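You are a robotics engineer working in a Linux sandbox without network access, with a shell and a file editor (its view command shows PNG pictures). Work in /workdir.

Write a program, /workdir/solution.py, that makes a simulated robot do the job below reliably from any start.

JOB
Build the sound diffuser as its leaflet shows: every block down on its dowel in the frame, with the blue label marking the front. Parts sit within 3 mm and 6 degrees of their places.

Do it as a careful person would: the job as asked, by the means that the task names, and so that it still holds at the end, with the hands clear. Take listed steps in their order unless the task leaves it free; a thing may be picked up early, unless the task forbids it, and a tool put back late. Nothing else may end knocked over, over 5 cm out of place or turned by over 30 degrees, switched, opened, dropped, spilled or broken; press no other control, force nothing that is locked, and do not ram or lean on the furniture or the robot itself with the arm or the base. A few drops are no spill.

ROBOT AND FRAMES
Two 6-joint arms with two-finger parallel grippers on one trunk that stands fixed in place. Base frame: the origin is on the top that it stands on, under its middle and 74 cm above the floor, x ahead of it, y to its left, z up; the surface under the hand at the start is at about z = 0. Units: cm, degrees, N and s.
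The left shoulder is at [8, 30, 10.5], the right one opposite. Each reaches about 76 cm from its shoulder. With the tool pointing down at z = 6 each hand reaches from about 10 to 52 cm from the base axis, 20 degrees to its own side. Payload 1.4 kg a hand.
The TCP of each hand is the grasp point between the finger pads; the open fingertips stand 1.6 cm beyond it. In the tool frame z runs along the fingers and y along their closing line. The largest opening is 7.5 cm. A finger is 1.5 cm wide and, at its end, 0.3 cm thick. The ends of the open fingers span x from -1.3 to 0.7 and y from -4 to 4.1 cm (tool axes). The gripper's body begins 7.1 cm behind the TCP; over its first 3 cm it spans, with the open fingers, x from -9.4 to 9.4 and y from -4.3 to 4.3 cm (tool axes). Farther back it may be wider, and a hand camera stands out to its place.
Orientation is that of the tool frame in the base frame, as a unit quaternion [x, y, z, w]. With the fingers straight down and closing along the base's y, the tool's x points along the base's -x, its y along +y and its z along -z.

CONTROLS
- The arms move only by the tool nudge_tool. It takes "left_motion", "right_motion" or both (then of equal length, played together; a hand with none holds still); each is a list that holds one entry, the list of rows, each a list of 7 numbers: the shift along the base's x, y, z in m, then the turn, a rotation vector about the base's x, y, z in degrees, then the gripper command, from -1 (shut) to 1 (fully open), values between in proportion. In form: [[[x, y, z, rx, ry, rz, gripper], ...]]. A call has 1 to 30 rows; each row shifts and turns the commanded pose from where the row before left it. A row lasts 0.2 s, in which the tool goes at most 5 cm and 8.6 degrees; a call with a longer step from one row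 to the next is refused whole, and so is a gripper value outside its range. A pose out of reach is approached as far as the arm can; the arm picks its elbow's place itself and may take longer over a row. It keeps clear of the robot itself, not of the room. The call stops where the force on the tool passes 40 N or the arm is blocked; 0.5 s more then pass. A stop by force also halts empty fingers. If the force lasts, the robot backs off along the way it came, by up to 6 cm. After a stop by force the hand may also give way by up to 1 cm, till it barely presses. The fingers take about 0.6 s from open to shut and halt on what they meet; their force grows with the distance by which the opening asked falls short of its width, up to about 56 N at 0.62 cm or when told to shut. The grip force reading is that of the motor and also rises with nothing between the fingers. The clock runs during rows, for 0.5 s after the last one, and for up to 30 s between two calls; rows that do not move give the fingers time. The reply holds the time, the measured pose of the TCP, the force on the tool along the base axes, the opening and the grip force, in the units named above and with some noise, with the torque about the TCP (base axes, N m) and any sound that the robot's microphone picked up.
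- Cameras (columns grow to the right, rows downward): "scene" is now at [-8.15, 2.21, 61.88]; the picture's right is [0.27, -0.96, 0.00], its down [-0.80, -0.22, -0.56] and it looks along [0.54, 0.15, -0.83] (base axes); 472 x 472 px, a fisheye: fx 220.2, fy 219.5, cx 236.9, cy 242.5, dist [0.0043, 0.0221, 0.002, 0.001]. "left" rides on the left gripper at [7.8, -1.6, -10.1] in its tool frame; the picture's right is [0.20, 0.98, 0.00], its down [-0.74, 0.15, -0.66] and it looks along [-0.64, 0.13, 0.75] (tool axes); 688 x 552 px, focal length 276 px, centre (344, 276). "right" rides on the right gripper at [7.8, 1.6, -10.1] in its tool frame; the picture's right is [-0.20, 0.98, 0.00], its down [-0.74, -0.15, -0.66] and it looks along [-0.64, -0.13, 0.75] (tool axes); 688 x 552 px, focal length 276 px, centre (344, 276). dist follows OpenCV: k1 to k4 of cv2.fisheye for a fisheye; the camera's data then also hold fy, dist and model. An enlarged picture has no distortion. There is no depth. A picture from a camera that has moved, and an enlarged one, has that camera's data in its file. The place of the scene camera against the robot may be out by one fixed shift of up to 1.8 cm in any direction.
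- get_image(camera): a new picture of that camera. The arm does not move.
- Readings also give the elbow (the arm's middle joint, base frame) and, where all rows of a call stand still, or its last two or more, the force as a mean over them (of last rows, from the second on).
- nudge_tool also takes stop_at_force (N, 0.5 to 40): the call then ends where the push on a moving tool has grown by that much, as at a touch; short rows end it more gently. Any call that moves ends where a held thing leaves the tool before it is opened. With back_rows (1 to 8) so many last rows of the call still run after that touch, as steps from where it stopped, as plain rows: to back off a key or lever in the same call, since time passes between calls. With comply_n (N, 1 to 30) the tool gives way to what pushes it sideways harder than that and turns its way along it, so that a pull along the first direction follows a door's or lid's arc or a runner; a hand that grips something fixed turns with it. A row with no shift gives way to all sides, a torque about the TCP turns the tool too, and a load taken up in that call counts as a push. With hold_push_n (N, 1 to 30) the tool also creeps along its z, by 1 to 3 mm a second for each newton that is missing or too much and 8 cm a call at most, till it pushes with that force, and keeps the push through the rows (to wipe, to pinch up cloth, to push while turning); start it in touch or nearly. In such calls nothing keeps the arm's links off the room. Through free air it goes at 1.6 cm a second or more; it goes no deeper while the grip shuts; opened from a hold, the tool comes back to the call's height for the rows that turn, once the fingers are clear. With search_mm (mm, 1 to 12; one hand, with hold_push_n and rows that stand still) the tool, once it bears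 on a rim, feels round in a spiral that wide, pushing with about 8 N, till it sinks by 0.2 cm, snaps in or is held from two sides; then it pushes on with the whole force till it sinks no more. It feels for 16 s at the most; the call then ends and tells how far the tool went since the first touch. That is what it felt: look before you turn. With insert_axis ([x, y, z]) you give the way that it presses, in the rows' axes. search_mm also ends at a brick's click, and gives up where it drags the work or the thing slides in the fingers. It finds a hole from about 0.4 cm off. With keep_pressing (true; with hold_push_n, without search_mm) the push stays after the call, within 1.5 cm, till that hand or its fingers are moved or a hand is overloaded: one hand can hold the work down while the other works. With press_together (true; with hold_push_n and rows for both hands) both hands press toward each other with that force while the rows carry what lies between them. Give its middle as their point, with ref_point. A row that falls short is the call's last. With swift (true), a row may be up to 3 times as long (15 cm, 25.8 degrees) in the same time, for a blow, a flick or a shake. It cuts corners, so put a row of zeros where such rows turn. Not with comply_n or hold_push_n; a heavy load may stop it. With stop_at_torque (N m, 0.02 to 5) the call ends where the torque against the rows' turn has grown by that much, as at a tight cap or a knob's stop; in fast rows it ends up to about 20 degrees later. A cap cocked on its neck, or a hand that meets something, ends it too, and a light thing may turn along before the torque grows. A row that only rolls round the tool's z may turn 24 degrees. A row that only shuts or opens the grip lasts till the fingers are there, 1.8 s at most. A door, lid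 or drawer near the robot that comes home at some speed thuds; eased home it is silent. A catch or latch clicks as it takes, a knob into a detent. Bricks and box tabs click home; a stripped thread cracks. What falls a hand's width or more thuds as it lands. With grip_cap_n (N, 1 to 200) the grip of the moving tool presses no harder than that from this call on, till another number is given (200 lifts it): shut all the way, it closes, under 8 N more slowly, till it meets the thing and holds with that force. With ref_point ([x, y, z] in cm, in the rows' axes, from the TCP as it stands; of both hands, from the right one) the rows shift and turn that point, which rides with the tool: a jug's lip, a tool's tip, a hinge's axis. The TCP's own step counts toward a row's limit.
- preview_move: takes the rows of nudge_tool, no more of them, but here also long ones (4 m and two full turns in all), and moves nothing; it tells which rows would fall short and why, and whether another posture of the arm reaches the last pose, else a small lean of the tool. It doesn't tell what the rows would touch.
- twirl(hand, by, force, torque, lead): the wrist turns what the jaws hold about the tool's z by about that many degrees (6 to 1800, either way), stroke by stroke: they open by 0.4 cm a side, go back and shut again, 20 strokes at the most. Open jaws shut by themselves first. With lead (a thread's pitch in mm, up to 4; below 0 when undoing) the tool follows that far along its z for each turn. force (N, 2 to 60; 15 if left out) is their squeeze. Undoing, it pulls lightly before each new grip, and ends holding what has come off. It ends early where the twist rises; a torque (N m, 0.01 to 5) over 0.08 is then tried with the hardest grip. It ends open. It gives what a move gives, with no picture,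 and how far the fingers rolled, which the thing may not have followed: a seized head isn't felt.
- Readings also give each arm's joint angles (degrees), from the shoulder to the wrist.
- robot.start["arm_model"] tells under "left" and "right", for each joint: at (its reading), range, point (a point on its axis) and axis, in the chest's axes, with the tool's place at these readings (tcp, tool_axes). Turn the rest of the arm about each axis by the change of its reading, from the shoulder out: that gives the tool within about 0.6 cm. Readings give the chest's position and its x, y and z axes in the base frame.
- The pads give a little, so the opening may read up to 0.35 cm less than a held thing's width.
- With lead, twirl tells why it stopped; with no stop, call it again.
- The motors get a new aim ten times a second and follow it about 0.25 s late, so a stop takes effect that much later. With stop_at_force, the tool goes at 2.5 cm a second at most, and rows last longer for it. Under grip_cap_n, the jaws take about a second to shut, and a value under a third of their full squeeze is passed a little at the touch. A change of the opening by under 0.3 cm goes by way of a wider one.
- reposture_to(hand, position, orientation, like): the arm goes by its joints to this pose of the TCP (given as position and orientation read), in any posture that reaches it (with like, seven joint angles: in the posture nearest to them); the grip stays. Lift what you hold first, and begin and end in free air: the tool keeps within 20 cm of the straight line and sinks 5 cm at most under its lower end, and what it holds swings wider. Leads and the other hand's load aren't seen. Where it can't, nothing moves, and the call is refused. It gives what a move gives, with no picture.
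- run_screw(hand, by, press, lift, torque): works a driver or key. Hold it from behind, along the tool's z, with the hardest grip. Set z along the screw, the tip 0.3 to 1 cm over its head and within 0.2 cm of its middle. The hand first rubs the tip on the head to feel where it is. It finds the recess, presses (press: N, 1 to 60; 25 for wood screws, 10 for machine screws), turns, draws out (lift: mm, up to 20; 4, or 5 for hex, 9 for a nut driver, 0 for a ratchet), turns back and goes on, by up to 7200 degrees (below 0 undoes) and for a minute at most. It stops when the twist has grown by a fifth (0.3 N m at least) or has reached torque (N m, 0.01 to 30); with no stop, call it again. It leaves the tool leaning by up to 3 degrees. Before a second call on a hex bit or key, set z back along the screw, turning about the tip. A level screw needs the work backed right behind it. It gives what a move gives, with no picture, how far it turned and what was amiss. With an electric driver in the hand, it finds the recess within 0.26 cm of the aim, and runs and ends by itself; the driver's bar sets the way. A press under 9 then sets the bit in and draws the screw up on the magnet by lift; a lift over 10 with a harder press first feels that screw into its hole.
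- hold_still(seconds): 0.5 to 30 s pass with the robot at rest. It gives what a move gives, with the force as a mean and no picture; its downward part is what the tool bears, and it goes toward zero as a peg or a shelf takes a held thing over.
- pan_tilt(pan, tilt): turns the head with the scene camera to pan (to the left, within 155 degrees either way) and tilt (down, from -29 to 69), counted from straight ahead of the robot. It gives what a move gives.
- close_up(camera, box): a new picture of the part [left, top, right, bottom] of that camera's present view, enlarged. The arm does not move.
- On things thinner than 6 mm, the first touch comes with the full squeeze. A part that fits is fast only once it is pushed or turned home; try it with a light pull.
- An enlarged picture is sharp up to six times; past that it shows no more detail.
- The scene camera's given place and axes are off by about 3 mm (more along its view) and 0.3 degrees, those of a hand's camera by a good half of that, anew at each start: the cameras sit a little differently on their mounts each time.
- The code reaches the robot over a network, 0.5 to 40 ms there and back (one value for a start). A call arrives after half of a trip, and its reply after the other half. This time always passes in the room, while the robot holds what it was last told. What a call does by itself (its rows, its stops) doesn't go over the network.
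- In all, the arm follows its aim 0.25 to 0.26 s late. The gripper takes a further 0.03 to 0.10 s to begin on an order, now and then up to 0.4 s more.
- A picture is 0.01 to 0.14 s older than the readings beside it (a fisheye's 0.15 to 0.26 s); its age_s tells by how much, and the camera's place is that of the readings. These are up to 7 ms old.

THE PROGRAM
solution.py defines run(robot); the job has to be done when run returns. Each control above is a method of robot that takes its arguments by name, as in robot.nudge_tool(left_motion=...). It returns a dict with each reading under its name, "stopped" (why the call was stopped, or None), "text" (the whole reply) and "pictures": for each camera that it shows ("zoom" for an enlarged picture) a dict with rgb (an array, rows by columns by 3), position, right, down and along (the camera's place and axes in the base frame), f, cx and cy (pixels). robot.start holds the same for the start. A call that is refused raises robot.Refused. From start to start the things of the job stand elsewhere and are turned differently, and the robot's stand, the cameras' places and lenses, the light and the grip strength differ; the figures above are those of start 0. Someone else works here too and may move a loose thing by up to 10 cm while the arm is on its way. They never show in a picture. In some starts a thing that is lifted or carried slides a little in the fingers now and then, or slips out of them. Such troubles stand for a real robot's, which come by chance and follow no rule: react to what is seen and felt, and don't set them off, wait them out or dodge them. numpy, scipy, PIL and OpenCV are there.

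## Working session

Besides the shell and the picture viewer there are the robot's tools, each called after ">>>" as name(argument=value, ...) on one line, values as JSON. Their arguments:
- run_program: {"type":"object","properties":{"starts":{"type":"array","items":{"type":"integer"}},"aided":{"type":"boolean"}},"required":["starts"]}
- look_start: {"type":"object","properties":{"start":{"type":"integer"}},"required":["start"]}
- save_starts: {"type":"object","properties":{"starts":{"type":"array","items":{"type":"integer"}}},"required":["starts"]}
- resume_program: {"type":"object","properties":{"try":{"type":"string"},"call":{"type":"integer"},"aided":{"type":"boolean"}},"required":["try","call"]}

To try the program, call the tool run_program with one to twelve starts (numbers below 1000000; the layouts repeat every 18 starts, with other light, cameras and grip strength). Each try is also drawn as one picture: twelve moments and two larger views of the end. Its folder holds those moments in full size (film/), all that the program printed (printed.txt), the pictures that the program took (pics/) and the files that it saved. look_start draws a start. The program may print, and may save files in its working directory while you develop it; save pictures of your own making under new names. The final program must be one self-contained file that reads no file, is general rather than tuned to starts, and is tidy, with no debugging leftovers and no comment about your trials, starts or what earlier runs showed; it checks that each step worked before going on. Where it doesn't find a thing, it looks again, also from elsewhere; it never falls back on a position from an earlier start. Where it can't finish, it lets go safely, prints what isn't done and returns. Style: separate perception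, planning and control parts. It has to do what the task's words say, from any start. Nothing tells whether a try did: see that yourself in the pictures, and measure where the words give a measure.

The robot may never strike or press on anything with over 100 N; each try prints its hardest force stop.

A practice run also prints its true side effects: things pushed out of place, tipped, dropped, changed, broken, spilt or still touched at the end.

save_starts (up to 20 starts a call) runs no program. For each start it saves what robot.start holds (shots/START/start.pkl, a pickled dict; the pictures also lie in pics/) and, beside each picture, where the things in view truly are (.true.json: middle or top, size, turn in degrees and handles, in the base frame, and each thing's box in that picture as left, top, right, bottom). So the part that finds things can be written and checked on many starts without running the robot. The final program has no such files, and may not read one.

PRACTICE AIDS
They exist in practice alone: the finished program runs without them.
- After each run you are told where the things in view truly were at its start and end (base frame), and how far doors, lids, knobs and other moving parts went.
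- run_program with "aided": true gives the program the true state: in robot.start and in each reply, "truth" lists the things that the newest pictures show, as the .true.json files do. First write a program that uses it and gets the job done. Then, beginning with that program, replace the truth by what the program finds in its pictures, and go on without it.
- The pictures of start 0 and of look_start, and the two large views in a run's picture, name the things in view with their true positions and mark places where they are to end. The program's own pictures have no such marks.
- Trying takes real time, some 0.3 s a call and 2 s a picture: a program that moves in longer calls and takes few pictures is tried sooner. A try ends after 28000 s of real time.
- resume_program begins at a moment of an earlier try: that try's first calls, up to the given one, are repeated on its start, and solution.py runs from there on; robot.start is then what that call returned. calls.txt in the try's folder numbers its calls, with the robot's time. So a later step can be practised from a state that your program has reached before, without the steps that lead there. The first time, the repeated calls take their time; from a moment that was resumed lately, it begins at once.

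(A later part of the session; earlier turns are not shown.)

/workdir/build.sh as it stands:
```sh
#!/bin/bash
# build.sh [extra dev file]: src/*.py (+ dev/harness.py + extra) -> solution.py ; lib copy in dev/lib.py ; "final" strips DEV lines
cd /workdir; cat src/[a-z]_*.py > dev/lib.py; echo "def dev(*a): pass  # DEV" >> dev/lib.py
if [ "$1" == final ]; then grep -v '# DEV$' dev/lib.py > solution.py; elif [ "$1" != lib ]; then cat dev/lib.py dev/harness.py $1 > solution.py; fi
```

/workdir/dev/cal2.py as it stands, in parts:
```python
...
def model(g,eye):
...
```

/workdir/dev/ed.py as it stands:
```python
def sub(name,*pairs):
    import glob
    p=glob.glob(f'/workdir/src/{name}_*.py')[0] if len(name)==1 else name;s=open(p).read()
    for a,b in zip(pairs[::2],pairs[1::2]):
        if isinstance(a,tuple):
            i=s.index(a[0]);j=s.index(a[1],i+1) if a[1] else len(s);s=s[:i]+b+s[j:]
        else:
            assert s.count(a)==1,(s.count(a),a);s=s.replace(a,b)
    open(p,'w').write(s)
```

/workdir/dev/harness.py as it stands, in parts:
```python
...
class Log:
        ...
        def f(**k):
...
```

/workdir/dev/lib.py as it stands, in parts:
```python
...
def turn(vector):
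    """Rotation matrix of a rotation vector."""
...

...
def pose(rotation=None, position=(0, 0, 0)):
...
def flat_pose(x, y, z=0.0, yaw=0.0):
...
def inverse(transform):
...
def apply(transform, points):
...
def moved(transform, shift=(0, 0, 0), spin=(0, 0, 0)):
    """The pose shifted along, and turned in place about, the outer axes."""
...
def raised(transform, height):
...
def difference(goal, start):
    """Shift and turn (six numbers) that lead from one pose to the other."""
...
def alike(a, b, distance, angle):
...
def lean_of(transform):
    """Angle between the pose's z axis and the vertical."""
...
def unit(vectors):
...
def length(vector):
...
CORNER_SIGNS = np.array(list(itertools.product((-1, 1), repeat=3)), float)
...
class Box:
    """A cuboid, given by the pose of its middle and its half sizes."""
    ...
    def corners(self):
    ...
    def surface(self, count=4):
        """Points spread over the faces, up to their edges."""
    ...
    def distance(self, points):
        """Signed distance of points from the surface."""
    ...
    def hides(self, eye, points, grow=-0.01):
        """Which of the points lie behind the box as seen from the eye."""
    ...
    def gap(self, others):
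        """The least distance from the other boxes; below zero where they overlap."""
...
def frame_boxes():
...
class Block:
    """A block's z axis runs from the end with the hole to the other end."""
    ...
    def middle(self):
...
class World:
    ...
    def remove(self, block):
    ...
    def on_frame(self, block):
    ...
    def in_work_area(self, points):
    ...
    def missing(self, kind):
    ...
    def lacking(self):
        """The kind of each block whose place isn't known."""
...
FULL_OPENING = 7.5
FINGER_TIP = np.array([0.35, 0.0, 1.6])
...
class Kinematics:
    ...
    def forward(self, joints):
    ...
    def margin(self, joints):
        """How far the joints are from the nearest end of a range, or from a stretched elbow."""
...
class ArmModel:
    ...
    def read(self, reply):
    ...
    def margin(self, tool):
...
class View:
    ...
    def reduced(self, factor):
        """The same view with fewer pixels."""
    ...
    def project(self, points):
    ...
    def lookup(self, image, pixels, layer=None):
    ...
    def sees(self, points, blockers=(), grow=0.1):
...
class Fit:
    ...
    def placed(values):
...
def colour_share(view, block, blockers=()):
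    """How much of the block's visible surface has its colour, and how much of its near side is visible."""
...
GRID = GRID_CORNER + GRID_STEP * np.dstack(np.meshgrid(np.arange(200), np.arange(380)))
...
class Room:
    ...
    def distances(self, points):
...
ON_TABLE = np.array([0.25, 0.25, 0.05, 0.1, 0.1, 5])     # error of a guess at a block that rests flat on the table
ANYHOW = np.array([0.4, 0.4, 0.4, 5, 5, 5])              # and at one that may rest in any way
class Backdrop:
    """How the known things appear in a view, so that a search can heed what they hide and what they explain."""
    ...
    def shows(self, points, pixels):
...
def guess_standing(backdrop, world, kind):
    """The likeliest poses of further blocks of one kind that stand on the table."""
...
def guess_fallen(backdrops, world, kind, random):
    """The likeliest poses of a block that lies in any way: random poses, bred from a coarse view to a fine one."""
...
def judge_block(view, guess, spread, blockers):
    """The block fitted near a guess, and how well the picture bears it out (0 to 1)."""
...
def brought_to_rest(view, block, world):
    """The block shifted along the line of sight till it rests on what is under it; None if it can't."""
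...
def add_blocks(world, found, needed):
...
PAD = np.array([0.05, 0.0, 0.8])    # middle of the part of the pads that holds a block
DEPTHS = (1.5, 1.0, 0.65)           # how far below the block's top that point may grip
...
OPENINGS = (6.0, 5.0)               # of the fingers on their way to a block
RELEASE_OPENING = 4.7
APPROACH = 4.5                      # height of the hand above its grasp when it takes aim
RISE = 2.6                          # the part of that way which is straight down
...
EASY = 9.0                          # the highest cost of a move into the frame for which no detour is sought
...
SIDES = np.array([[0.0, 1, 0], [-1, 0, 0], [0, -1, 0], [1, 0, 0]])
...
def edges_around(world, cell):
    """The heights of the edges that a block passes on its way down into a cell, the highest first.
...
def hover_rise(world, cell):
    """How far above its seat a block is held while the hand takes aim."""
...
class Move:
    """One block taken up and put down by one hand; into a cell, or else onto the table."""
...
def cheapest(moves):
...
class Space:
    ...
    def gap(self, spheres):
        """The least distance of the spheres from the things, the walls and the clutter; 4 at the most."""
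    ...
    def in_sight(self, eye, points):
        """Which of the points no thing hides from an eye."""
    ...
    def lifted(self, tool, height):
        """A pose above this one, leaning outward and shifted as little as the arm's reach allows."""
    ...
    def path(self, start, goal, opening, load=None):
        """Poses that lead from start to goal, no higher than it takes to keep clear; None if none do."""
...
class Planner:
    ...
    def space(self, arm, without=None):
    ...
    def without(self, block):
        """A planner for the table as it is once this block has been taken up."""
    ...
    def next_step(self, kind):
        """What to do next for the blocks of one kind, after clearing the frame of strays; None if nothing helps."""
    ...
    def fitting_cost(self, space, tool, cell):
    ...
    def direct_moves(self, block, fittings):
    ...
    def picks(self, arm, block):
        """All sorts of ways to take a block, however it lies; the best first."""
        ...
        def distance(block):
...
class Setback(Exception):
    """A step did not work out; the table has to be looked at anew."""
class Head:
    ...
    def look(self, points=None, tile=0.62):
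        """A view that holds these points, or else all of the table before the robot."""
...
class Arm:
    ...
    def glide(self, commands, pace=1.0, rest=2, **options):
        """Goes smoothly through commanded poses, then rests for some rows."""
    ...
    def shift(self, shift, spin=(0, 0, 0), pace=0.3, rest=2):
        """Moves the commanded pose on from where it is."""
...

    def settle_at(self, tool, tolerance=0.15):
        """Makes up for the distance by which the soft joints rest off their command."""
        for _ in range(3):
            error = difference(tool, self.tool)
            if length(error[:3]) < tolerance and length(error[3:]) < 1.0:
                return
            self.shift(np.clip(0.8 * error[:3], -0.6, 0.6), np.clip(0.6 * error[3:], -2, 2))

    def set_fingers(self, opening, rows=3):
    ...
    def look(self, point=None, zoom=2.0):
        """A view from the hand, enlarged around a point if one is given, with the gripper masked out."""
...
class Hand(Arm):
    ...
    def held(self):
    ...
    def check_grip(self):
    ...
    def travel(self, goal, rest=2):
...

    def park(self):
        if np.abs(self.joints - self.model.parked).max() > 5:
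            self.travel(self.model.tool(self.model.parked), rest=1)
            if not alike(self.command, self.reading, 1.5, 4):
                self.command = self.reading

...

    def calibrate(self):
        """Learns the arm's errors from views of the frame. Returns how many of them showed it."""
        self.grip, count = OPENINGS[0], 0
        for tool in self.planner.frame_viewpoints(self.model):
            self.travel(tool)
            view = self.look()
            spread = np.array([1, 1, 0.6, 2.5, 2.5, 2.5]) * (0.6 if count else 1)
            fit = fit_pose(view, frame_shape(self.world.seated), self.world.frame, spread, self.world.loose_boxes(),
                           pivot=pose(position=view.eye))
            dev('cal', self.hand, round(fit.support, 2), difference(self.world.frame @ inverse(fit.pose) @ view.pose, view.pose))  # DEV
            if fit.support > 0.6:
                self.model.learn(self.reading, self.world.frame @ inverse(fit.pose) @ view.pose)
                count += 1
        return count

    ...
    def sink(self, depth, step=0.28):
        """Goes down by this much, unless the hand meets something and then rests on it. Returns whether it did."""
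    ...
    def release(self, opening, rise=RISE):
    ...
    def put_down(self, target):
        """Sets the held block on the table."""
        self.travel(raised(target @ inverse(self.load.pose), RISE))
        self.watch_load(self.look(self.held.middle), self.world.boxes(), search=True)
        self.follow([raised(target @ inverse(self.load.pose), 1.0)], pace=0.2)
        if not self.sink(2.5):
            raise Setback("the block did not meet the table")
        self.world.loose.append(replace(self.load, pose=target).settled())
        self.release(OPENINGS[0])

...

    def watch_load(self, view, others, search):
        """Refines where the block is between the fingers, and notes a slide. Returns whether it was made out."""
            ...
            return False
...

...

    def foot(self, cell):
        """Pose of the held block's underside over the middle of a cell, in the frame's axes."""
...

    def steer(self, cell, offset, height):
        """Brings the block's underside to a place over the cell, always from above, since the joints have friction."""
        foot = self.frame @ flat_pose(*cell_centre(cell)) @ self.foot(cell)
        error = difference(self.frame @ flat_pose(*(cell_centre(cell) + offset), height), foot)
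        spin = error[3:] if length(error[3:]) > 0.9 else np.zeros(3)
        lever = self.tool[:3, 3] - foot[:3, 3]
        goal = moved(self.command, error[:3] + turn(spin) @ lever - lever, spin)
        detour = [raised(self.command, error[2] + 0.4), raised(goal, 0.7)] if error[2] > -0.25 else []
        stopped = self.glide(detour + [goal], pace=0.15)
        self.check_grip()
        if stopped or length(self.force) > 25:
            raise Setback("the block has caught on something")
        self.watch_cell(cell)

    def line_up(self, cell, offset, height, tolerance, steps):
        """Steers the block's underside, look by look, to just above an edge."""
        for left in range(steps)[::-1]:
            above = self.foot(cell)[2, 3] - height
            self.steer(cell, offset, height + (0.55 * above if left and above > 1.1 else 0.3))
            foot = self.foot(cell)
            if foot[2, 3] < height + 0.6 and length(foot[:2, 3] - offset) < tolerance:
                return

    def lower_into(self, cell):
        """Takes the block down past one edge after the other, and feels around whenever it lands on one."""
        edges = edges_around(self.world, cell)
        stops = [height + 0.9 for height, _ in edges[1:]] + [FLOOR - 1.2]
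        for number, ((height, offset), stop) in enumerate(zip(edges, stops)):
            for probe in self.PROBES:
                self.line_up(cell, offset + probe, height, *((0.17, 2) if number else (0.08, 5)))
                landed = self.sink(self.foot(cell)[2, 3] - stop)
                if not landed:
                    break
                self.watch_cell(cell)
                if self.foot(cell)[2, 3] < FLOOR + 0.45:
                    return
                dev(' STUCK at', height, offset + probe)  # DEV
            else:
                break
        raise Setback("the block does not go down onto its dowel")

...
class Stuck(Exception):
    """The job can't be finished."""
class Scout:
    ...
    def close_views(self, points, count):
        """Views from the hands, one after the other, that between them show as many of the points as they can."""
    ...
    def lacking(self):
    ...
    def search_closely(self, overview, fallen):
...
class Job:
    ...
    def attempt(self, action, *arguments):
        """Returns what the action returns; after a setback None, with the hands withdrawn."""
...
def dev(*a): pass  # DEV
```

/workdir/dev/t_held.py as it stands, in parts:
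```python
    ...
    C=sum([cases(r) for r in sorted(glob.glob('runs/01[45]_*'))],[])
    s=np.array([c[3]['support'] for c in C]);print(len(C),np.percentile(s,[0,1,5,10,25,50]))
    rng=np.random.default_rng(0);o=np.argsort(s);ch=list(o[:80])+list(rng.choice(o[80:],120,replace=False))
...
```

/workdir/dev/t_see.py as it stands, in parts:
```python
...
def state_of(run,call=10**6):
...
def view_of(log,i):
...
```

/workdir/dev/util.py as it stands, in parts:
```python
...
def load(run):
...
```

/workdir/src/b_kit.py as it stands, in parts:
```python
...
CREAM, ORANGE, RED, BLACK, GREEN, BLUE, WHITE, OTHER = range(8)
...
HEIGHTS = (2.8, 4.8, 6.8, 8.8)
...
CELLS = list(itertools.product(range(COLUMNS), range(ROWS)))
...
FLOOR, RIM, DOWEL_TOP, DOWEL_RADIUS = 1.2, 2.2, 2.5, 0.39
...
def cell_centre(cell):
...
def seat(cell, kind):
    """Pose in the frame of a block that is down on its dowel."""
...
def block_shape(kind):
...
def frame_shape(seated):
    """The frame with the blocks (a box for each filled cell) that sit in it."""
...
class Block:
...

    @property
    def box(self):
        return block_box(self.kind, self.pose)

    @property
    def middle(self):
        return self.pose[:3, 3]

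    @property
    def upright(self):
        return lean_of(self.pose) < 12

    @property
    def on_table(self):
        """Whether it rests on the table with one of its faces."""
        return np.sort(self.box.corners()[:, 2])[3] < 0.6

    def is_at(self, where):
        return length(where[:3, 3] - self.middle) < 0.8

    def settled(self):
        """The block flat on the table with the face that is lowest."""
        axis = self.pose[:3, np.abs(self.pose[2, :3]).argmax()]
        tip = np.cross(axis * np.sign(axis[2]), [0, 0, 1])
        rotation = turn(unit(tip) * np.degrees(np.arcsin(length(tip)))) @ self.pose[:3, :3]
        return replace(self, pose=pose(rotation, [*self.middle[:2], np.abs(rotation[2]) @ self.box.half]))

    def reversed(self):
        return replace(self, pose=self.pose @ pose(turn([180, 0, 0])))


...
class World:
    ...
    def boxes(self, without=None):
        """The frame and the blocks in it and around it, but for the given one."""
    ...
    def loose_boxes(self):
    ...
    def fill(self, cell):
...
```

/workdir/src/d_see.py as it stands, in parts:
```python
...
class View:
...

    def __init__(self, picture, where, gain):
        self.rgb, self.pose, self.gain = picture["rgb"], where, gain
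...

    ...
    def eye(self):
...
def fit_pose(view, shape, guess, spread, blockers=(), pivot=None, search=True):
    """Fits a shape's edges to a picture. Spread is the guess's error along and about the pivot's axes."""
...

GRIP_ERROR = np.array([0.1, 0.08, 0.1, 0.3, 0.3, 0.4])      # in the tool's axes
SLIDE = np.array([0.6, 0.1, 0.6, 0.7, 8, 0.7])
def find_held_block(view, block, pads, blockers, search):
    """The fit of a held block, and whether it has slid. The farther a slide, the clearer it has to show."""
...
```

```bash
cd /workdir; PYTHONPATH=dev python3 - <<'E'
from ed import sub
sub('d',('def find_held_block',None),'''def find_held_block(view, block, pads, blockers, in_the_open):
    """The fit of a held block, and whether it has slid. The farther a slide, the clearer it has to show."""
    def merit(fit):
        change = difference(fit.pose @ inverse(block.pose) @ pads, pads)
        doubt = 0.2 * length(change[:3] * [1, 1, 0.2 if in_the_open and change[2] < 0 else 1])
        return fit.support * min(1, fit.count / max(unmoved.count, 1)) - doubt - 0.012 * length(change[3:])

    shape = block_shape(block.kind)
    unmoved = best = fit_pose(view, shape, block.pose, GRIP_ERROR, blockers, pads, search=False)
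    for angle, drop in itertools.product((0, 14, -14, 28, -28), (0, 1, 2)) if in_the_open else [(0, 0)]:
        if merit(best) < (0.95 - 0.012 * abs(angle) if in_the_open else 0.75):
            guess = raised(pads @ pose(turn([0, angle, 0])) @ inverse(pads) @ block.pose, -drop)
            best = max(best, fit_pose(view, shape, guess, SLIDE, blockers, pads), key=merit)
    slid = merit(best) > max(unmoved.support + 0.08, 0.4) and not alike(best.pose, unmoved.pose, 0.12, 1.5)
    return best if slid else unmoved, slid
''')
E
./build.sh lib; python3 - <<'E'
import re
s=open('/workdir/dev/t_held.py').read()
s=s.replace("    s=np.array([c[3]","    C=[c for c in C if c[3]['count']>45 and Box(c[3]['pose'],c[3]['boxes'][0][1]).gap([Box(*b) for b in c[3]['blockers']])>.25 and c[1] not in(573,975,492)]\n    s=np.array([c[3]")
open('/workdir/dev/t_held.py','w').write(s)
E
python3 dev/t_held.py | head -1; OMP_NUM_THREADS=1 OPENBLAS_NUM_THREADS=1 python3 dev/t_held2.py
```

```text
883 [0.64 0.76 0.85 0.87 0.91 0.94]
0 bad 0 0 time 0.06
1 bad 1 2 time 0.06
    014_start13 97 0.72 [0.48 1.06 0.82 0.14 1.88 0.35]
    015_start1 862 0.99 [ 0.42  1.25  0.74  0.06 -1.68  0.46]
    014_start21 736 0.87 [ 0.63  2.64  0.78  0.06 -2.66  0.63]
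2 bad 8 3 time 0.09
    014_start13 97 0.72 [0.48 1.02 0.82 0.14 3.92 1.17]
    015_start7 65 0.76 [ 2.14  8.22  0.84  0.12 -4.02  1.89]
    015_start16 60 0.79 [0.84 2.51 0.77 0.13 9.43 1.18]
    015_start35 317 0.8 [ 0.34  8.65  0.78  0.12 -9.86  0.99]
    015_start16 764 0.81 [2.   2.45 0.76 0.13 2.5  1.89]
    015_start16 768 0.82 [1.79 0.26 0.8  0.14 0.14 2.11]
    015_start5 2700 0.85 [1.12 8.93 0.88 0.05 6.76 1.56]
    015_start16 62 0.85 [ 1.91  8.28  1.    0.04 -9.7   1.66]
    014_start21 55 0.98 [ 2.21  5.98  0.78  0.12 -5.83  2.15]
    015_start4 67 0.88 [ 1.57 20.6   0.97  0.13 -9.03  2.17]
    014_start24 68 0.91 [ 1.82  7.98  1.    0.05 -9.71  2.18]
3 bad 17 12 time 0.18
    014_start21 162 0.67 [ 2.42 25.98  0.8   0.26 23.5  -0.23]
    015_start12 163 0.7 [  1.19  33.53   0.82   0.24 -19.77  -0.58]
    014_start13 97 0.72 [ 0.72 10.45  0.41  0.23 10.35 -0.39]
    015_start35 83 0.79 [  0.49  13.91   0.57   0.2  -14.03   0.07]
    014_start13 385 0.79 [  1.36  19.07   0.55   0.21 -19.13  -0.55]
    014_start35 82 0.79 [ 1.42  8.35  0.61  0.17  8.63 -0.72]
    015_start35 317 0.8 [ 1.6  18.11  0.39  0.21 18.1  -0.42]
    015_start16 764 0.81 [ 2.08 21.98  0.36  0.23 22.03 -0.1 ]
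    015_start35 286 0.84 [ 0.11  5.03  0.73  0.14 -5.14 -0.14]
    015_start4 61 0.85 [ 0.6  17.42  0.6   0.18 13.37 -0.48]
    014_start24 180 0.85 [  1.29  22.85   0.25   0.22 -22.97  -0.77]
    014_start35 152 0.85 [ 0.5  15.11  0.69  0.21 13.51 -0.43]
```

```bash
cd /workdir; sed -i 's|min(1, fit.count / max(unmoved.count, 1))|min(1, fit.count / (0.7 * unmoved.count + 1))|' src/d_see.py; ./build.sh lib; sed -i 's/print(.   .,C\[k\]\[0\]\[5:\],C\[k\]\[1\],/print("   ",C[k][0][5:],C[k][1],C[k][3]["boxes"][0][1][2],/; s/\[:12\]/[:12 if m<3 else 0]/' dev/t_held2.py; OMP_NUM_THREADS=1 OPENBLAS_NUM_THREADS=1 python3 dev/t_held2.py
```

```text
0 bad 0 0 time 0.06
1 bad 1 1 time 0.06
    014_start13 97 1.4 0.72 [0.48 1.06 0.82 0.14 1.88 0.35]
    014_start21 736 4.4 0.87 [ 0.63  2.64  0.78  0.05 -2.66  0.63]
2 bad 9 3 time 0.09
    014_start13 97 1.4 0.72 [0.48 1.02 0.82 0.15 3.92 1.17]
    015_start7 65 1.4 0.76 [ 2.14  8.22  0.84  0.12 -4.02  1.89]
    015_start16 60 1.4 0.79 [0.84 2.51 0.77 0.12 9.43 1.18]
    015_start35 317 2.4 0.8 [ 0.34  8.65  0.78  0.12 -9.86  0.99]
    015_start16 764 4.4 0.81 [2.   2.45 0.76 0.15 2.5  1.89]
    015_start16 768 4.4 0.82 [1.79 0.26 0.8  0.13 0.14 2.11]
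    015_start5 2700 1.4 0.85 [1.12 8.93 0.88 0.05 6.76 1.56]
    015_start16 62 1.4 0.85 [ 1.91  8.28  1.    0.04 -9.7   1.66]
    015_start8 59 1.4 0.86 [ 1.58 19.56  1.    0.13 -5.44  1.24]
    014_start21 55 1.4 0.98 [ 2.21  5.98  0.78  0.1  -5.83  2.15]
    015_start4 67 1.4 0.88 [ 2.84  2.33  1.    0.13 -9.03  2.17]
    014_start24 68 1.4 0.91 [ 1.82  7.98  1.    0.04 -9.71  2.18]
3 bad 11 2 time 0.15
```

```bash
cd /workdir; PYTHONPATH=dev python3 - <<'E'
from ed import sub
sub('g',
('    GRIP_ERROR = np','    def __init__'),'''    CONTACT_FORCE = 5.5
    # Offsets for feeling around: a row for each descent into a cell, in it one for each landing on an edge.
    PROBES = 0.14 * np.array([[[0, 0], [0, 0], [1, 1], [-1, -1]], [[0, 0], [-1, 1], [1, -1], [0, 0]], 2 * SIDES[:, :2]])

''',
('    def park(self):','    def calibrate'),'''    @property
    def is_parked(self):
        return np.abs(self.joints - self.model.parked).max() < 5

    def park(self):
        if not self.is_parked:
            self.travel(self.model.tool(self.model.parked), rest=1)
            if not alike(self.command, self.reading, 1.5, 4):
                self.command = self.reading

    def rise(self, height):
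        """Stops pressing, and goes straight up by this much or as far as the joints allow."""
        self.slacken()
        while height > 0 and self.model.margin(raised(self.tool, height)) < 1:
            height -= 0.5
        if height > 0:
            self.shift([0, 0, height])

    def withdraw(self):
        """Rises from where a step went wrong, till the hand and its block are above the things close by."""
        if self.is_parked:
            return
        if not self.load:
            self.set_fingers(min(max(self.opening + 1, RELEASE_OPENING), FULL_OPENING))
        lowest = min(apply(self.tool, FINGER_TIP)[2], *(self.held.box.corners()[:, 2] if self.load else [np.inf]))
        tops = [box.corners()[:, 2].max() for box in self.world.boxes() if box.distance(self.tool[:3, 3]) < 9]
        self.rise(max(tops + [0]) + 1.5 - lowest)

''',
"self.watch_load(self.look(self.held.middle), self.world.boxes(), search=True)","self.watch_load(self.look(self.held.middle), self.world.boxes(), in_the_open=True)",
('    def watch_load','    def foot'),'''    def watch_load(self, view, others, in_the_open):
        """Refines where the block is between the fingers, and notes a slide. Returns whether it was made out."""
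        fit, slid = find_held_block(view, self.held, self.tool @ flat_pose(*PAD), others, in_the_open)
        dev('  held', round(fit.support, 2), difference(inverse(self.tool) @ fit.pose, self.load.pose), 'SLID' * bool(slid))  # DEV
        if fit.support < 0.4:
            return False
        self.sightings = 1 if slid else self.sightings + 1
        change = difference(inverse(self.tool) @ fit.pose, self.load.pose) / min(self.sightings, 4)
        self.load = replace(self.load, pose=moved(self.load.pose, change[:3], change[3:]))
        return True

    def watch_cell(self, cell, from_above=False):
        """Measures the held block and the frame; from above the cell, it searches widely for both."""
        place = apply(self.frame, [*cell_centre(cell), self.foot(cell)[2, 3]])
        view = self.look((place + self.held.middle) / 2, 1.8)
        if not self.watch_load(view, replace(self.world, frame=self.frame).boxes(), from_above) and from_above:
            raise Setback("the held block can't be made out")
        spread = np.array([0.15, 0.15, 0.1, 0.3, 0.3, 0.4]) * (2.5 if from_above else 1)
        fit = fit_pose(self.look() if from_above else view, frame_shape(self.world.seated), self.frame, spread,
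                       self.world.loose_boxes() + [self.held.box], pose(position=place), from_above)
        dev('  frame', round(fit.support, 2), fit.count, difference(fit.pose, self.frame))  # DEV
        if fit.support > 0.4:
            self.frame = fit.pose
        elif from_above:
            raise Setback("the frame is not where it was")
        dev('  FOOT', difference(self.foot(cell), np.eye(4)), self.force)  # DEV

''',
('    def steer',None),'''    def steer(self, cell, offset, height):
        """Brings the block's underside to a place over the cell, always from above, since the joints have friction.

        Returns whether it met nothing on the way.
        """
        foot = self.frame @ flat_pose(*cell_centre(cell)) @ self.foot(cell)
        error = difference(self.frame @ flat_pose(*(cell_centre(cell) + offset), height), foot)
        spin = error[3:] if length(error[3:]) > 0.9 else np.zeros(3)
        lever = self.tool[:3, 3] - foot[:3, 3]
        goal = moved(self.command, error[:3] + turn(spin) @ lever - lever, spin)
        detour = [raised(self.command, error[2] + 0.4), raised(goal, 0.7)] if error[2] > -0.25 else []
        stopped = self.glide(detour + [goal], pace=0.15)
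        self.check_grip()
        return not stopped and self.force[2] < self.CONTACT_FORCE + 1 and length(self.force) < 18

    def line_up(self, cell, offset, height, tolerance, steps):
        """Steers the block's underside, look by look, to just above an edge. Returns whether that went smoothly."""
        for left in range(steps)[::-1]:
            above = self.foot(cell)[2, 3] - height
            if not self.steer(cell, offset, height + (0.55 * above if left and above > 1.1 else 0.3)):
                return False
            self.watch_cell(cell)
            foot = self.foot(cell)
            if lean_of(foot) > self.MAX_LEAN:
                return False
            if foot[2, 3] < height + 0.6 and length(foot[:2, 3] - offset) < tolerance:
                break
        return True

    def lower_into(self, cell, probes):
        """Takes the block down past one edge after the other, and feels around whenever it lands on one.

        Returns whether it came down on the frame's floor.
        """
        heights, offsets = (np.array(part) for part in zip(*edges_around(self.world, cell)))
        stops, first = np.r_[heights[1:] + 0.9, FLOOR - 1.2], 0
        for probe in probes:
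            for edge in range(first, len(heights)):
                offset, care = offsets[edge] + probe * (edge == first), (0.17, 2) if edge > first else (0.08, 5)
                if not self.line_up(cell, offset, heights[edge], *care) or self.sink(self.foot(cell)[2, 3] - stops[edge]):
                    break
            self.watch_cell(cell)
            foot = self.foot(cell)
            if foot[2, 3] < FLOOR + 0.5:
                return True
            if lean_of(foot) > self.MAX_LEAN:
                return False
            first = np.abs(heights - 0.4 - foot[2, 3]).argmin()
            dev(' STUCK at', heights[first], offset)  # DEV
            self.rise(heights[first] + 0.9 - foot[2, 3])
            self.watch_cell(cell)
        return False

    def insert(self, move):
        """Sets the held block on the dowel of its cell."""
        cell, self.frame = move.cell, self.world.frame
        hover = hover_rise(self.world, cell)
        self.travel(raised(move.target @ inverse(self.load.pose), hover))
        for probes in self.PROBES:
            self.check_grip()
            self.watch_cell(cell, from_above=True)
            tool = move.target @ inverse(self.load.pose)
            if not alike(tool, move.target @ move.grasp, 0.5, 4):
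                if self.planner.fitting_cost(self.planner.space(self.model), tool, cell) is None:
                    raise Setback("the block has slid too far in the fingers")
            if self.lower_into(cell, probes):
                self.release(RELEASE_OPENING)
                self.world.fill(cell)
                return
            dev(' AGAIN')  # DEV
            self.rise(FLOOR + hover - self.foot(cell)[2, 3])
        raise Setback("the block does not go down onto its dowel")
''',
"    CONTACT_FORCE = 5.5\n","    CONTACT_FORCE = 5.5\n    MAX_LEAN = 5.0      # a block that leans more than this is lifted out before it is straightened\n")
sub('f','    def settle_at(','''    def slacken(self):
        """Brings the command to where the arm is, within the joints' ranges, so that it presses on nothing."""
        kinematics = self.model.kinematics
        inward = difference(kinematics.forward(np.clip(self.joints, *(kinematics.range + [2, -2]).T)),
                            kinematics.forward(self.joints))
        self.glide([moved(self.reading, inward[:3], inward[3:])], rest=0)

    def settle_at(''')
E
grep -n "lacking" src/*.py
```

```text
src/b_kit.py:188:    def lacking(self):
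src/d_see.py:380:    """Places where a lacking block may be, since what the view would show of it there has its colour."""
src/d_see.py:386:                                                         world.lacking())
src/d_see.py:548:        lacking = [kind for kind in KINDS if world.missing(kind) > 0]
src/d_see.py:549:        if not lacking:
src/d_see.py:553:                           for kind in lacking for guess in guess_standing(backdrop, world, kind)], needed)
src/d_see.py:560:        lacking = [kind for kind in KINDS if world.missing(kind) > 0]
src/d_see.py:561:        if not lacking:
src/d_see.py:564:        for kind in lacking:
src/h_job.py:86:    def lacking(self):
src/h_job.py:113:        if self.lacking() > self.unfound:
src/h_job.py:121:        """Looks for the blocks that are lacking: from the head, then from the hands."""
src/h_job.py:129:        for view in self.close_views(hiding_places(overview, self.world), 6) if self.lacking() else ():
src/h_job.py:133:            dev('hand search', self.lacking())  # DEV
src/h_job.py:134:            if not self.lacking():
src/h_job.py:136:        self.unfound = self.lacking()
```

```bash
cd /workdir; PYTHONPATH=dev python3 - <<'E'
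from ed import sub
sub('d',('@dataclass\nclass Fit:','def align_edges'),'''@dataclass
class Fit:
    pose: np.ndarray
    points: np.ndarray      # those on the shape's edges that are in view
    matched: np.ndarray     # which of them lie on an edge of the picture

    @property
    def count(self):
        return len(self.points)

    @property
    def support(self):
        return self.matched.sum() / max(self.count, 1)


''',
"return Fit(guess, 0.0, 0)","return Fit(guess, np.zeros((0, 3)), np.zeros(0, bool))",
"return Fit(placed(state), float(np.mean(match > 0.22)), len(points))","return Fit(placed(state), apply(placed(state), points), match > 0.22)",
('def find_standing_blocks','def track_frame'),'''def find_standing_blocks(view, world):
    """Adds the blocks that the world lacks and that stand on the table, the clearest first."""
    for needed in (0.72, 0.65, 0.6):
        if world.lacking():
            backdrop = Backdrop(view, world)
            add_blocks(world, [judge_block(view, Block(kind, guess), ON_TABLE, world.boxes())
                               for kind in set(world.lacking()) for guess in guess_standing(backdrop, world, kind)], needed)


def transparency(view, block, frame_fit):
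    """How many of the frame's edges that the block would hide are there to be seen all the same (0 to 1)."""
    hidden = block.box.hides(view.eye, frame_fit.points, grow=-0.2)
    return frame_fit.matched[hidden].sum() / (hidden.sum() + 4)


def find_fallen_blocks(view, world, random):
    """Adds the blocks that the world lacks, however they have come to rest."""
    while world.lacking():
        count, found = len(world.loose), []
        backdrops = [Backdrop(view.reduced(density * view.eye[2] / view.f), world) for density in (5.5, 11)]
        frame_fit = fit_pose(view, frame_shape(world.seated), world.frame, [0.3, 0.3, 0.2, 0.3, 0.3, 1], world.loose_boxes())
        for kind in set(world.lacking()):
            for guess in guess_standing(backdrops[1], world, kind):
                block, quality = judge_block(view, Block(kind, guess, False), ON_TABLE, world.boxes())
                found.append((block, quality + 0.05))
            for guess in guess_fallen(backdrops, world, kind, random):
                block, quality = judge_block(view, Block(kind, guess, False), ANYHOW, world.boxes())
                block = brought_to_rest(view, block, world) if quality > 0.45 else None
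                if block:
                    spread = ON_TABLE if block.on_table else ANYHOW * [0.2, 0.2, 0.2, 0.5, 0.5, 0.5]
                    block, quality = judge_block(view, block, spread, world.boxes())
                    quality += 0.05 * block.on_table
                    found.append((block, quality - 0.25 * (1 - colour_share(view, block, world.boxes())[1])))
        found = [(block, quality - max(0, transparency(view, block, frame_fit) - 0.15)) for block, quality in found
                 if world.has_room_for(block)]
        dev('fallen', [(b.kind, b.middle.round(1).tolist(), round(lean_of(b.pose)), round(float(q), 2), round(float(transparency(view, b, frame_fit)), 2)) for b, q in sorted(found, key=lambda f: -f[1])[:3]])  # DEV
        add_blocks(world, found, max([0.6] + [quality - 0.1 for _, quality in found]))
        if len(world.loose) == count:
            return


''',
('        if quality > needed and world.missing','            world.loose.append(block if'),'''        if quality > needed and world.missing(block.kind) > 0 and world.has_room_for(block):
''',
('        if colour_share(view, block, others)[1] > 0.35:','                dev(\'lost'),'''        colour, visible = colour_share(view, block, others)
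        if visible > 0.35:
            seen, quality = judge_block(view, block, ON_TABLE if block.on_table else 0.5 * ANYHOW, others)
            if quality < 0.42 and (visible > 0.75 or colour < 0.5):
''',
"round(quality, 2))  # DEV\n                world.loose.remove","round(quality, 2), round(colour, 2), round(visible, 2))  # DEV\n                world.loose.remove",
('def hiding_places','# ---- loose blocks'),'''def hiding_places(view, world):
    """Places where nothing in the view speaks against a lacking block; repeated, where some of its colour shows."""
    points = np.c_[GRID[::2, ::2].reshape(-1, 2), np.full(GRID[::2, ::2, 0].size, 2.0)]
    to_bases = np.linalg.norm(points[:, None] - world.bases, axis=2).min(axis=1)
    points = points[world.in_work_area(points) & (points[:, 0] > 6) & (to_bases > 7)]
    points = points[np.min([box.distance(points) for box in world.boxes()], axis=0) > 1.6]
    samples = points[:, None] + CORNER_SIGNS * [1.0, 1.0, 0.6]
    shown = view.sees(samples, world.boxes())
    coloured = np.isin(view.lookup(view.colours, view.project(samples)), world.lacking())
    possible = (shown & ~coloured).sum(axis=1) < 3
    return np.repeat(points, possible * (1 + 2 * (shown & coloured).sum(axis=1)), axis=0)


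''')
sub('b',('    def in_work_area','    def fill('),'''    def in_work_area(self, points):
        return ((self.room.distances(points)[0] > 1.5) & (self.leaflet.box.distance(points) > 0.5) & (points[:, 0] > 0)
                & (np.linalg.norm(points - self.frame[:3, 3], axis=1) < SEARCH_RADIUS))

    def has_room_for(self, block):
        return block.box.gap(self.boxes()) > -0.4 and all(
            length(block.middle - box.pose[:3, 3]) > 2 for box in self.boxes()[len(frame_boxes()):])

''',"REACH = 68.0        # no block is looked for farther than this from the base of an arm","SEARCH_RADIUS = 60.0    # no block is looked for farther than this from the frame")
sub('h',('    def lacking(self):','    def look_at_frame'),'',
"if self.lacking() > self.unfound:","if len(world.lacking()) > self.unfound:",
('    def search_closely','class Job:'),'''    def search_closely(self, overview, fallen):
        world = self.world
        for view in self.close_views(hiding_places(overview, world), 8) if world.lacking() else ():
            find_standing_blocks(view, world)
            if fallen:
                find_fallen_blocks(view, world, self.random)
            dev('hand search', world.lacking())  # DEV
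            if not world.lacking():
                break
        self.unfound = len(world.lacking())


''')
E
./build.sh lib; cat > dev/t_phantom.py <<'E'
import sys,glob;sys.path.insert(0,'dev')
from t_see import *
import lib
lib.dev=lambda *a:print('   ',*a)
for arg in sys.argv[1:]:
    run,*calls=arg.split(':');run='runs/'+run
    for c in map(int,calls):
        p,kind,log=state_of(run,c);w=p.world
        i=max(i for i in range(c) if log[i][2]['fits'] and len(log[i][2]['fits'][0]['boxes'])>1 and log[i][1].get('camera')=='scene')
        v=view_of(log,i)
        w.loose=[b for b in w.loose if not w.on_frame(b)]
        if not w.lacking():w.loose.remove(min((b for b in w.loose),key=lambda b:(b.kind,-length(b.middle-w.frame[:3,3]))))
        print(run,c,i,w.lacking());n=len(w.loose)
        find_fallen_blocks(v,w,np.random.default_rng(c));print('   ->',[(b.kind,b.middle) for b in w.loose[n:]])
E
python3 dev/t_phantom.py 015_start12:91:108:122:194:225:291:322:475:897:911:937:1132 015_start35:357:464;  cat > /tmp/a.py <<'E'
import sys,glob;sys.path.insert(0,'dev')
from t_see import *
for r in sorted(glob.glob('runs/015*')):
    log=load(r);s=[e[2]['state'] for e in log if 'state' in e[2]][0]
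    print(r,round(max(length(b[1][:3,3]-s['frame'][:3,3]) for b in s['loose'])),end='; ')
E
python3 /tmp/a.py
```

```text
runs/015_start12 91 67 [0]
    fallen [(0, [75.8, -4.5, 1.4], 0, 0.37, 0.0), (0, [75.4, 5.7, 1.4], 0, 0.3, 0.0), (0, [72.0, -4.8, 1.4], 0, 0.27, 0.0)]
   -> []
runs/015_start12 108 100 [0]
    fallen [(0, [75.2, 2.8, 1.9], 90, 0.46, 0.0), (0, [75.4, 5.7, 1.4], 0, 0.31, 0.0), (0, [72.0, -4.8, 1.4], 0, 0.3, 0.0)]
   -> []
runs/015_start12 122 114 [0]
    fallen [(0, [72.0, -4.9, 1.4], 0, 0.3, 0.0), (0, [75.9, 5.8, 1.4], 0, 0.27, 0.0), (0, [75.7, -4.4, 1.4], 0, 0.24, 0.0)]
   -> []
runs/015_start12 194 186 [0]
    fallen [(0, [75.4, 5.7, 1.4], 0, 0.3, 0.0), (0, [72.0, -4.8, 1.4], 0, 0.28, 0.0), (0, [75.7, -4.5, 1.4], 0, 0.21, 0.0)]
   -> []
runs/015_start12 225 217 [0]
    fallen [(0, [75.4, 5.7, 1.4], 0, 0.3, 0.0), (0, [72.0, -4.9, 1.4], 0, 0.28, 0.0), (0, [75.7, -4.5, 1.4], 0, 0.22, 0.0)]
   -> []
runs/015_start12 291 283 [0]
    fallen [(0, [72.0, -4.9, 1.4], 0, 0.3, 0.0), (0, [71.3, 5.4, 1.4], 0, 0.26, 0.0), (0, [75.7, -4.5, 1.4], 0, 0.23, 0.0)]
   -> []
runs/015_start12 322 314 [0]
    fallen [(0, [72.0, -4.8, 1.4], 0, 0.3, 0.0), (0, [75.4, 5.7, 1.4], 0, 0.29, 0.0), (0, [75.7, -4.4, 1.4], 0, 0.24, 0.0)]
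   -> []
runs/015_start12 475 469 [0]
    fallen [(0, [72.0, -4.8, 1.4], 0, 0.31, 0.0), (0, [75.7, -4.5, 1.4], 0, 0.24, 0.0), (0, [71.4, 5.4, 1.4], 0, 0.24, 0.0)]
   -> []
runs/015_start12 897 875 [0]
    fallen [(0, [75.4, 5.7, 1.4], 0, 0.32, 0.0), (0, [72.0, -4.8, 1.4], 0, 0.3, 0.0), (0, [75.7, -4.4, 1.4], 0, 0.24, 0.0)]
   -> []
runs/015_start12 911 903 [0]
    fallen [(0, [75.6, -4.5, 1.4], 0, 0.35, 0.0), (0, [76.0, 5.8, 1.4], 0, 0.31, 0.0), (0, [71.9, -4.8, 1.4], 0, 0.29, 0.0)]
   -> []
runs/015_start12 937 929 [0]
    fallen [(0, [75.4, 5.7, 1.4], 0, 0.3, 0.0), (0, [75.7, -4.5, 1.4], 0, 0.28, 0.0), (0, [72.0, -4.8, 1.4], 0, 0.27, 0.0)]
   -> []
runs/015_start12 1132 1124 [0]
    fallen [(0, [75.6, -4.5, 1.4], 0, 0.39, 0.0), (0, [71.9, -4.9, 1.4], 0, 0.28, 0.0), (0, [71.3, 5.4, 1.4], 0, 0.26, 0.0)]
   -> []
runs/015_start35 357 349 [0]
    fallen [(0, [28.7, 2.9, 3.7], 3, 0.8, 0.04), (0, [28.8, 2.9, 3.6], 2, 0.8, 0.04), (0, [28.7, 2.9, 3.7], 2, 0.8, 0.04)]
   -> [(0, array([28.71,  2.89,  3.75]))]
runs/015_start35 464 457 [0]
    fallen [(0, [33.0, -1.2, 3.6], 0, 0.81, 0.0), (0, [33.0, -1.2, 3.6], 0, 0.81, 0.0), (0, [33.0, -1.2, 3.6], 0, 0.81, 0.0)]
   -> [(0, array([33.02, -1.21,  3.61]))]
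runs/015_start1 37; runs/015_start10 38; runs/015_start12 39; runs/015_start14 38; runs/015_start15 38; runs/015_start16 38; runs/015_start35 35; runs/015_start4 37; runs/015_start5 38; runs/015_start7 41; runs/015_start8 36; runs/015_start9 41; 
```

```bash
cd /workdir; PYTHONPATH=dev python3 - <<'E'
from ed import sub
sub('d',('def is_seated','def track_blocks'),'''def track_cells(view, world):
    """Notes which blocks are down on their dowels, where their tops are in view. One that sits askew is loose."""
    for cell, kind in world.pattern.items():
        block, expected = Block(kind, world.frame @ seat(cell, kind)), cell in world.seated
        others = world.boxes(block)
        top = apply(block.pose, [[x, y, HEIGHTS[kind] / 2] for x in (-1.6, 0, 1.6) for y in (-1.6, 0, 1.6)])
        if not (expected or world.missing(kind)) or view.sees(top, others).mean() < 0.7:
            continue
        seen, quality = judge_block(view, block, [0.04, 0.04, 0.5, 0.2, 0.2, 3], others)
        dev('seat', cell, round(quality, 2), difference(seen.pose, block.pose)[[2, 5]]) if cell in world.seated and (quality < .5 or not alike(seen.pose, block.pose, 0.2, 3)) or cell not in world.seated and quality > .4 else 0  # DEV
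        world.seated.pop(cell, None)
        if quality > (0.4 if expected else 0.65) and alike(seen.pose, block.pose, 0.35, 5.5):
            world.fill(cell)
        elif quality > 0.65 and expected:
            world.loose.append(seen)


''',
('        kinds = [OTHER] * len(frame_boxes())','            covered = np.zeros_like'),'''        kinds = ([OTHER] * (1 + len(frame_boxes())) + [world.pattern[cell] for cell in world.seated]
                 + [block.kind for block in world.loose])
        for number, (box, kind) in enumerate(zip([world.leaflet.box] + world.boxes(), kinds)):
''')
sub('e',('        for opening in OPENINGS:\n            cost = self.cost(space, block.pose @ grasp','    def fitting_cost'),'''        for opening in OPENINGS:
            cost = self.cost(space, block.pose @ grasp, opening)
            if cost is not None and space.can_aim(block.pose @ grasp, block):
                return Move(space.arm, block, grasp, opening, cost + 0.5 * (OPENINGS[0] - opening) + DEPTHS[0] - depth)
        return None

''',
'    def clearance(self','''    def can_aim(self, tool, block):
        """Whether the hand's camera, on its way down to a pose, sees most of a block's upper part."""
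        points = block.box.surface()
        return self.in_sight(self.arm.eye(raised(tool, APPROACH)), points[points[:, 2] > block.middle[2]]).mean() > 0.5

    def clearance(self''',
"                if None not in costs:","                if None not in costs and space.can_aim(start, block):",
"for stop in stops) < -2:","for stop in stops[2:]) < -2 or stops[0] is None:",
('                onward = cheapest(after.direct_moves','                    if worth < EASY - 1'),'''                onward = after.onward_cost(Block(block.kind, move.target).settled(), fittings, worth)
                if onward < worth:
                    best, worth = move, onward
''',
'    def relay(self','''    def onward_cost(self, block, fittings, limit):
        """The cost of a block's move into the frame, even if it stands a little off; exact only below the limit."""
        move = cheapest(self.direct_moves(block, fittings))
        if not move or move.cost >= limit:
            return np.inf
        out = unit((block.middle - move.arm.base) * [1, 1, 0])
        others = [cheapest(self.direct_moves(replace(block, pose=moved(block.pose, way * out)), fittings))
                  for way in (1.2, -1.2)]
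        return max(other.cost if other else np.inf for other in [move] + others)

    def relay(self''')
sub('h',('        for cell in CELLS:\n            if cell in world.seated and is_seated','        return view\n\n    def review'),'        track_cells(view, world)\n',
"    MAX_STEPS = 90\n","    MAX_STEPS, MAX_SETBACKS_IN_A_ROW = 75, 12\n",
('        if not any(self.attempt(self.advance)','    def give_up'),'''        setbacks = 0
        for _ in range(self.MAX_STEPS):
            done = self.attempt(self.advance)
            if done:
                return
            setbacks = setbacks + 1 if done is None else 0
            if setbacks > self.MAX_SETBACKS_IN_A_ROW:
                break
        raise Stuck("too many steps went wrong")

''')
sub('f','raise Setback(f"the {self.hand} arm was stopped: {stopped}")','raise Setback(f"the {self.hand} arm was stopped on its way")')
E
./build.sh lib; cat dev/t_plan.py; cat > /tmp/a.py <<'E'
import sys;sys.path.insert(0,'dev')
from t_see import *
for run,c in (('015_start5',200),('015_start14',221),('015_start14',183),('015_start14',202)):
    p,kind,log=state_of('runs/'+run,c);t=time.time();m=p.next_step(kind);print(run,type(m).__name__,m.arm.hand,m.block.kind,m.block.middle,m.target[:3,3],m.cost,time.time()-t)
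E
python3 /tmp/a.py; awk '$1>=183 && $1<=221' runs/015_start14/dev.txt | cut -c1-150
```

```text
from t_see import *
def simulate(w,S,shift=(0,0,0)):
    arms=[ArmModel(S,h) for h in('left','right')]
    for a in arms:a.errors[9:12]=shift
    P=Planner(w,arms);t0=time.time();o=[str([len(P.frame_viewpoints(a)) for a in arms])]
    for kind in KINDS:
        while w.open_cells(kind) and len(o)<50:
            m=P.next_step(kind)
            if m is None: o.append(f'STUCK{[b.pose[:2,3] for b in w.loose if b.kind==kind]}');break
            a=m.arm
            if isinstance(m,Push):
                m.block.pose=m.target;o.append(f'PUSH{m.block.middle}{m.cost:.0f}');continue
            G=m.block.pose@m.grasp;T0=P.space(a).lifted(G,G[2,3]+APPROACH);T1=m.target@m.grasp;rise=hover_rise(w,m.cell) if m.cell else RISE
            p1=P.space(a).path(a.tool(a.parked),T0,m.opening);w.remove(m.block)
            p2=P.space(a).path(raised(G,RISE),raised(T1,rise),3.8,block_box(m.block.kind,inverse(m.grasp)))
            p4=P.space(a).path(raised(T1,rise),a.tool(a.parked),3.8,block_box(m.block.kind,inverse(m.grasp)))
            if m.cell:w.fill(m.cell)
            else:w.loose.append(Block(m.block.kind,m.target))
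            p3=P.space(a).path(raised(T1,RISE),a.tool(a.parked),4.7)
            o.append(f"{a.hand[0]}{'corb'[m.block.kind]}{''.join(map(str,m.cell)) if m.cell else '>>'}/{np.degrees(np.arcsin(-T1[2,0])):.0f}/{m.cost:.0f}"+''.join(f'!{i}' for i,p in enumerate((p1,p2,p3,p4)) if p is None))
    print(' '.join(o),f'{time.time()-t0:.0f}s')
if __name__=='__main__':
    for run in sys.argv[1:]:simulate(*world_of(run))
015_start5 Move right 0 [ 33.12 -16.96   1.39] [ 24.  -16.    1.4] 1.9798784617774057 1.7052116394042969
015_start14 Move left 0 [ 12.82 -17.78   1.39] [10.  12.   1.4] 9.507256528247263 1.2955715656280518
015_start14 Push right 0 [ 14.9  -22.81   1.39] [ 15.33 -20.35   1.39] 8.056204763729644 2.848982095718384
015_start14 Push right 0 [ 14.66 -21.12   1.39] [ 10.83 -17.91   1.39] 8.905922237401576 2.9918088912963867
183 STEP Push right cream [ 14.9  -22.81   1.39] 0 0 cost 8.1 tilt 18 z 2.4
186 aim 0.81 [-0.58 -0.29 -0.17 -0.56 -0.78  0.54]
186 hole 0 -0.1 None
194 frame 0.86 [-0.  0.  0.]
194 seat (3, 1) 0.72 [-0.03 -3.02]
196 lost 0 [ 15.33 -20.35   1.39] 0.33
202 STEP Push right cream [ 14.66 -21.12   1.39] 0 0 cost 8.9 tilt 25 z 2.3
205 aim 0.84 [-0.77 -0.14 -0.07  0.15  0.42  0.46]
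205 hole 0 -0.0 None
213 frame 0.86 [ 0. -0. -0.]
213 seat (3, 1) 0.73 [-0.03 -3.16]
215 lost 0 [ 10.83 -17.91   1.39] 0.15
221 STEP Move left cream [ 12.82 -17.78   1.39] 0 None cost 9.5 tilt 16 z 2.9
```

```bash
cd /workdir; cat > /tmp/a.py <<'E'
import sys;sys.path.insert(0,'dev')
from t_see import *
p,kind,log=state_of('runs/015_start14',221);m=p.next_step(kind);sp=p.space(m.arm,m.block);T=m.block.pose@m.grasp
pts=m.block.box.surface();pts=pts[pts[:,2]>m.block.middle[2]]
for t in (T,raised(T,APPROACH),sp.lifted(T,T[2,3]+APPROACH)):print(m.arm.eye(t),sp.in_sight(m.arm.eye(t),pts).mean())
print(log[224][2]['fits'][0]['cam'][:3,3],log[224][2]['fits'][0]['count'],log[224][2]['fits'][0]['support'])
print([(b.kind,b.middle) for b in p.world.loose if length(b.middle-m.block.middle)<18],[a.base for a in p.arms])
print([(t['middle'] if 'middle' in t else t) for t in log[0][2]['truth'] if abs(t.get('middle',[99,99])[0]-14)<8])
for a in p.arms:print(a.hand,[round(x.cost,1) for x in p.picks(a,m.block)][:8])
E
python3 /tmp/a.py; python3 dev/show.py runs/015_start14 2 0.9 224 215
```

```text
[ 21.98 -15.2   10.57] 0.10416666666666667
[ 21.98 -15.2   15.07] 0.5833333333333334
[ 21.94 -14.66  14.97] 0.4791666666666667
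[ 21.76 -14.47  15.29] 45 0.6888888888888889
[(3, array([16.39, -4.06,  4.38])), (3, array([ 17.98, -14.43,   4.39])), (0, array([ 12.82, -17.78,   1.39]))] [array([ 7.77, 30.48,  0.  ]), array([  7.38, -29.65,   0.  ])]
[]
left [np.float64(8.7)]
right []
```

View /workdir/v/a.png

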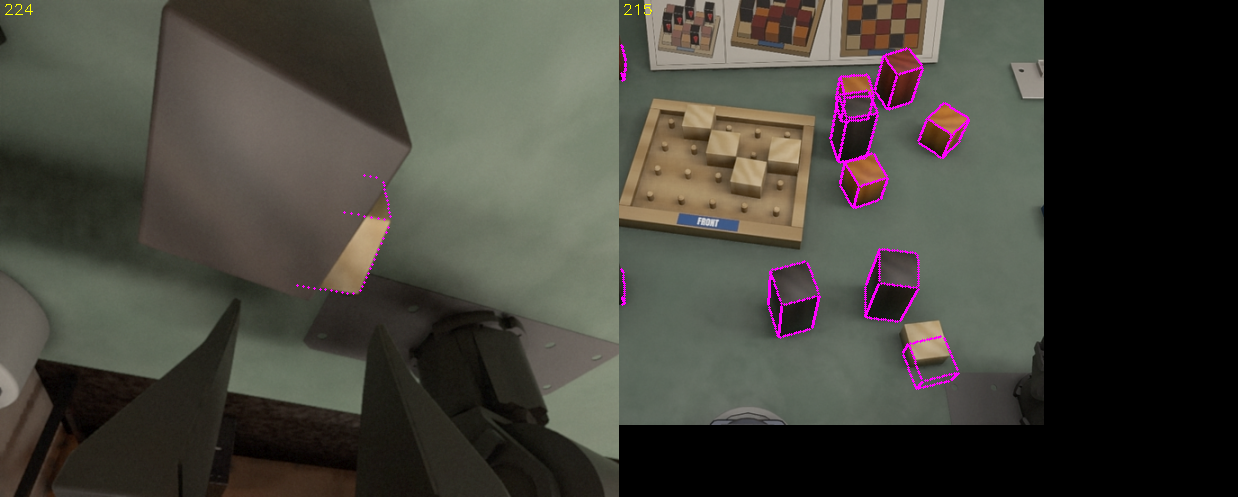

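```bash
cd /workdir; PYTHONPATH=dev python3 - <<'E'
from ed import sub
sub('e',"self.arm.eye(raised(tool, APPROACH)), points[points[:, 2] > block.middle[2]]).mean() > 0.5","self.arm.eye(raised(tool, RISE)), points[points[:, 2] > block.middle[2]]).mean() > 0.55")
E
./build.sh lib; cat > /tmp/a.py <<'E'
import sys;sys.path.insert(0,'dev')
from t_see import *
for run,c in (('015_start14',183),('015_start14',202),('015_start14',221),('015_start35',175),('015_start35',198),('015_start35',216)):
    p,kind,log=state_of('runs/'+run,c);t=time.time();m=p.next_step(kind);print(run,c,type(m).__name__,m.arm.hand,m.block.kind,m.block.middle,m.target[:3,3],round(m.cost,1),round(time.time()-t))
    b=[b for b in p.world.loose if b.kind==kind][0]
    for o in p.world.loose:
        if o is not b and length(o.middle-b.middle)<20:print('    without',o.middle,[[round(float(x.cost),1) for x in p.without(o).picks(a,b)][:3] for a in p.arms])
E
python3 /tmp/a.py; ls runs | head -40
```

```text
015_start14 183 Push right 0 [ 14.9  -22.81   1.39] [ 15.33 -20.35   1.39] 8.1 4
    without [16.39 -4.06  4.38] [[], []]
    without [ 17.98 -14.43   4.39] [[], [1.0, 1.8, 2.5]]
015_start14 202 Push right 0 [ 14.66 -21.12   1.39] [ 10.83 -17.91   1.39] 8.9 4
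    without [16.39 -4.06  4.38] [[], []]
    without [ 17.98 -14.43   4.39] [[2.5, 2.9, 3.5], [1.0, 1.0, 1.6]]
    without [ 32.79 -13.47   2.39] [[], []]
015_start14 221 Move left 3 [ 17.98 -14.43   4.39] [16.   6.   4.4] 1.4 6
    without [16.39 -4.06  4.38] [[], []]
    without [ 17.98 -14.43   4.39] [[1.8, 1.8, 1.8], [0.9, 0.9, 0.9]]
015_start35 175 Move right 3 [ 21.83 -25.16   4.39] [14.   0.   4.4] 1.5 5
    without [ 15.66 -10.82   4.39] [[], []]
    without [ 21.83 -25.16   4.39] [[], []]
    without [ 25.3  -13.77   2.38] [[], []]
015_start35 198 Push right 0 [ 14.57 -27.17   1.39] [ 13.7  -22.25   1.39] 8.2 3
    without [ 15.66 -10.82   4.39] [[], []]
    without [ 25.3  -13.77   2.38] [[], []]
015_start35 216 Move left 3 [ 15.66 -10.82   4.39] [24.  30.   4.4] 1.5 6
    without [ 15.66 -10.82   4.39] [[2.0, 3.0, 3.5], [1.0, 1.1, 1.5]]
    without [ 25.3  -13.77   2.38] [[], [1.0, 1.1, 1.5]]
002_start2
003_start2
004_start2
005_start2
006_start0
006_start13
006_start6
007_start19
007_start21
007_start22
007_start23
007_start24
007_start25
007_start26
007_start28
007_start29
007_start30
007_start33
007_start35
008_start18
009_start35
010_start35
011_start20
012_start20
013_start18
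014_start13
014_start20
014_start21
014_start24
014_start29
014_start35
015_start1
015_start10
015_start12
015_start14
015_start15
015_start16
015_start35
015_start4
015_start5
```

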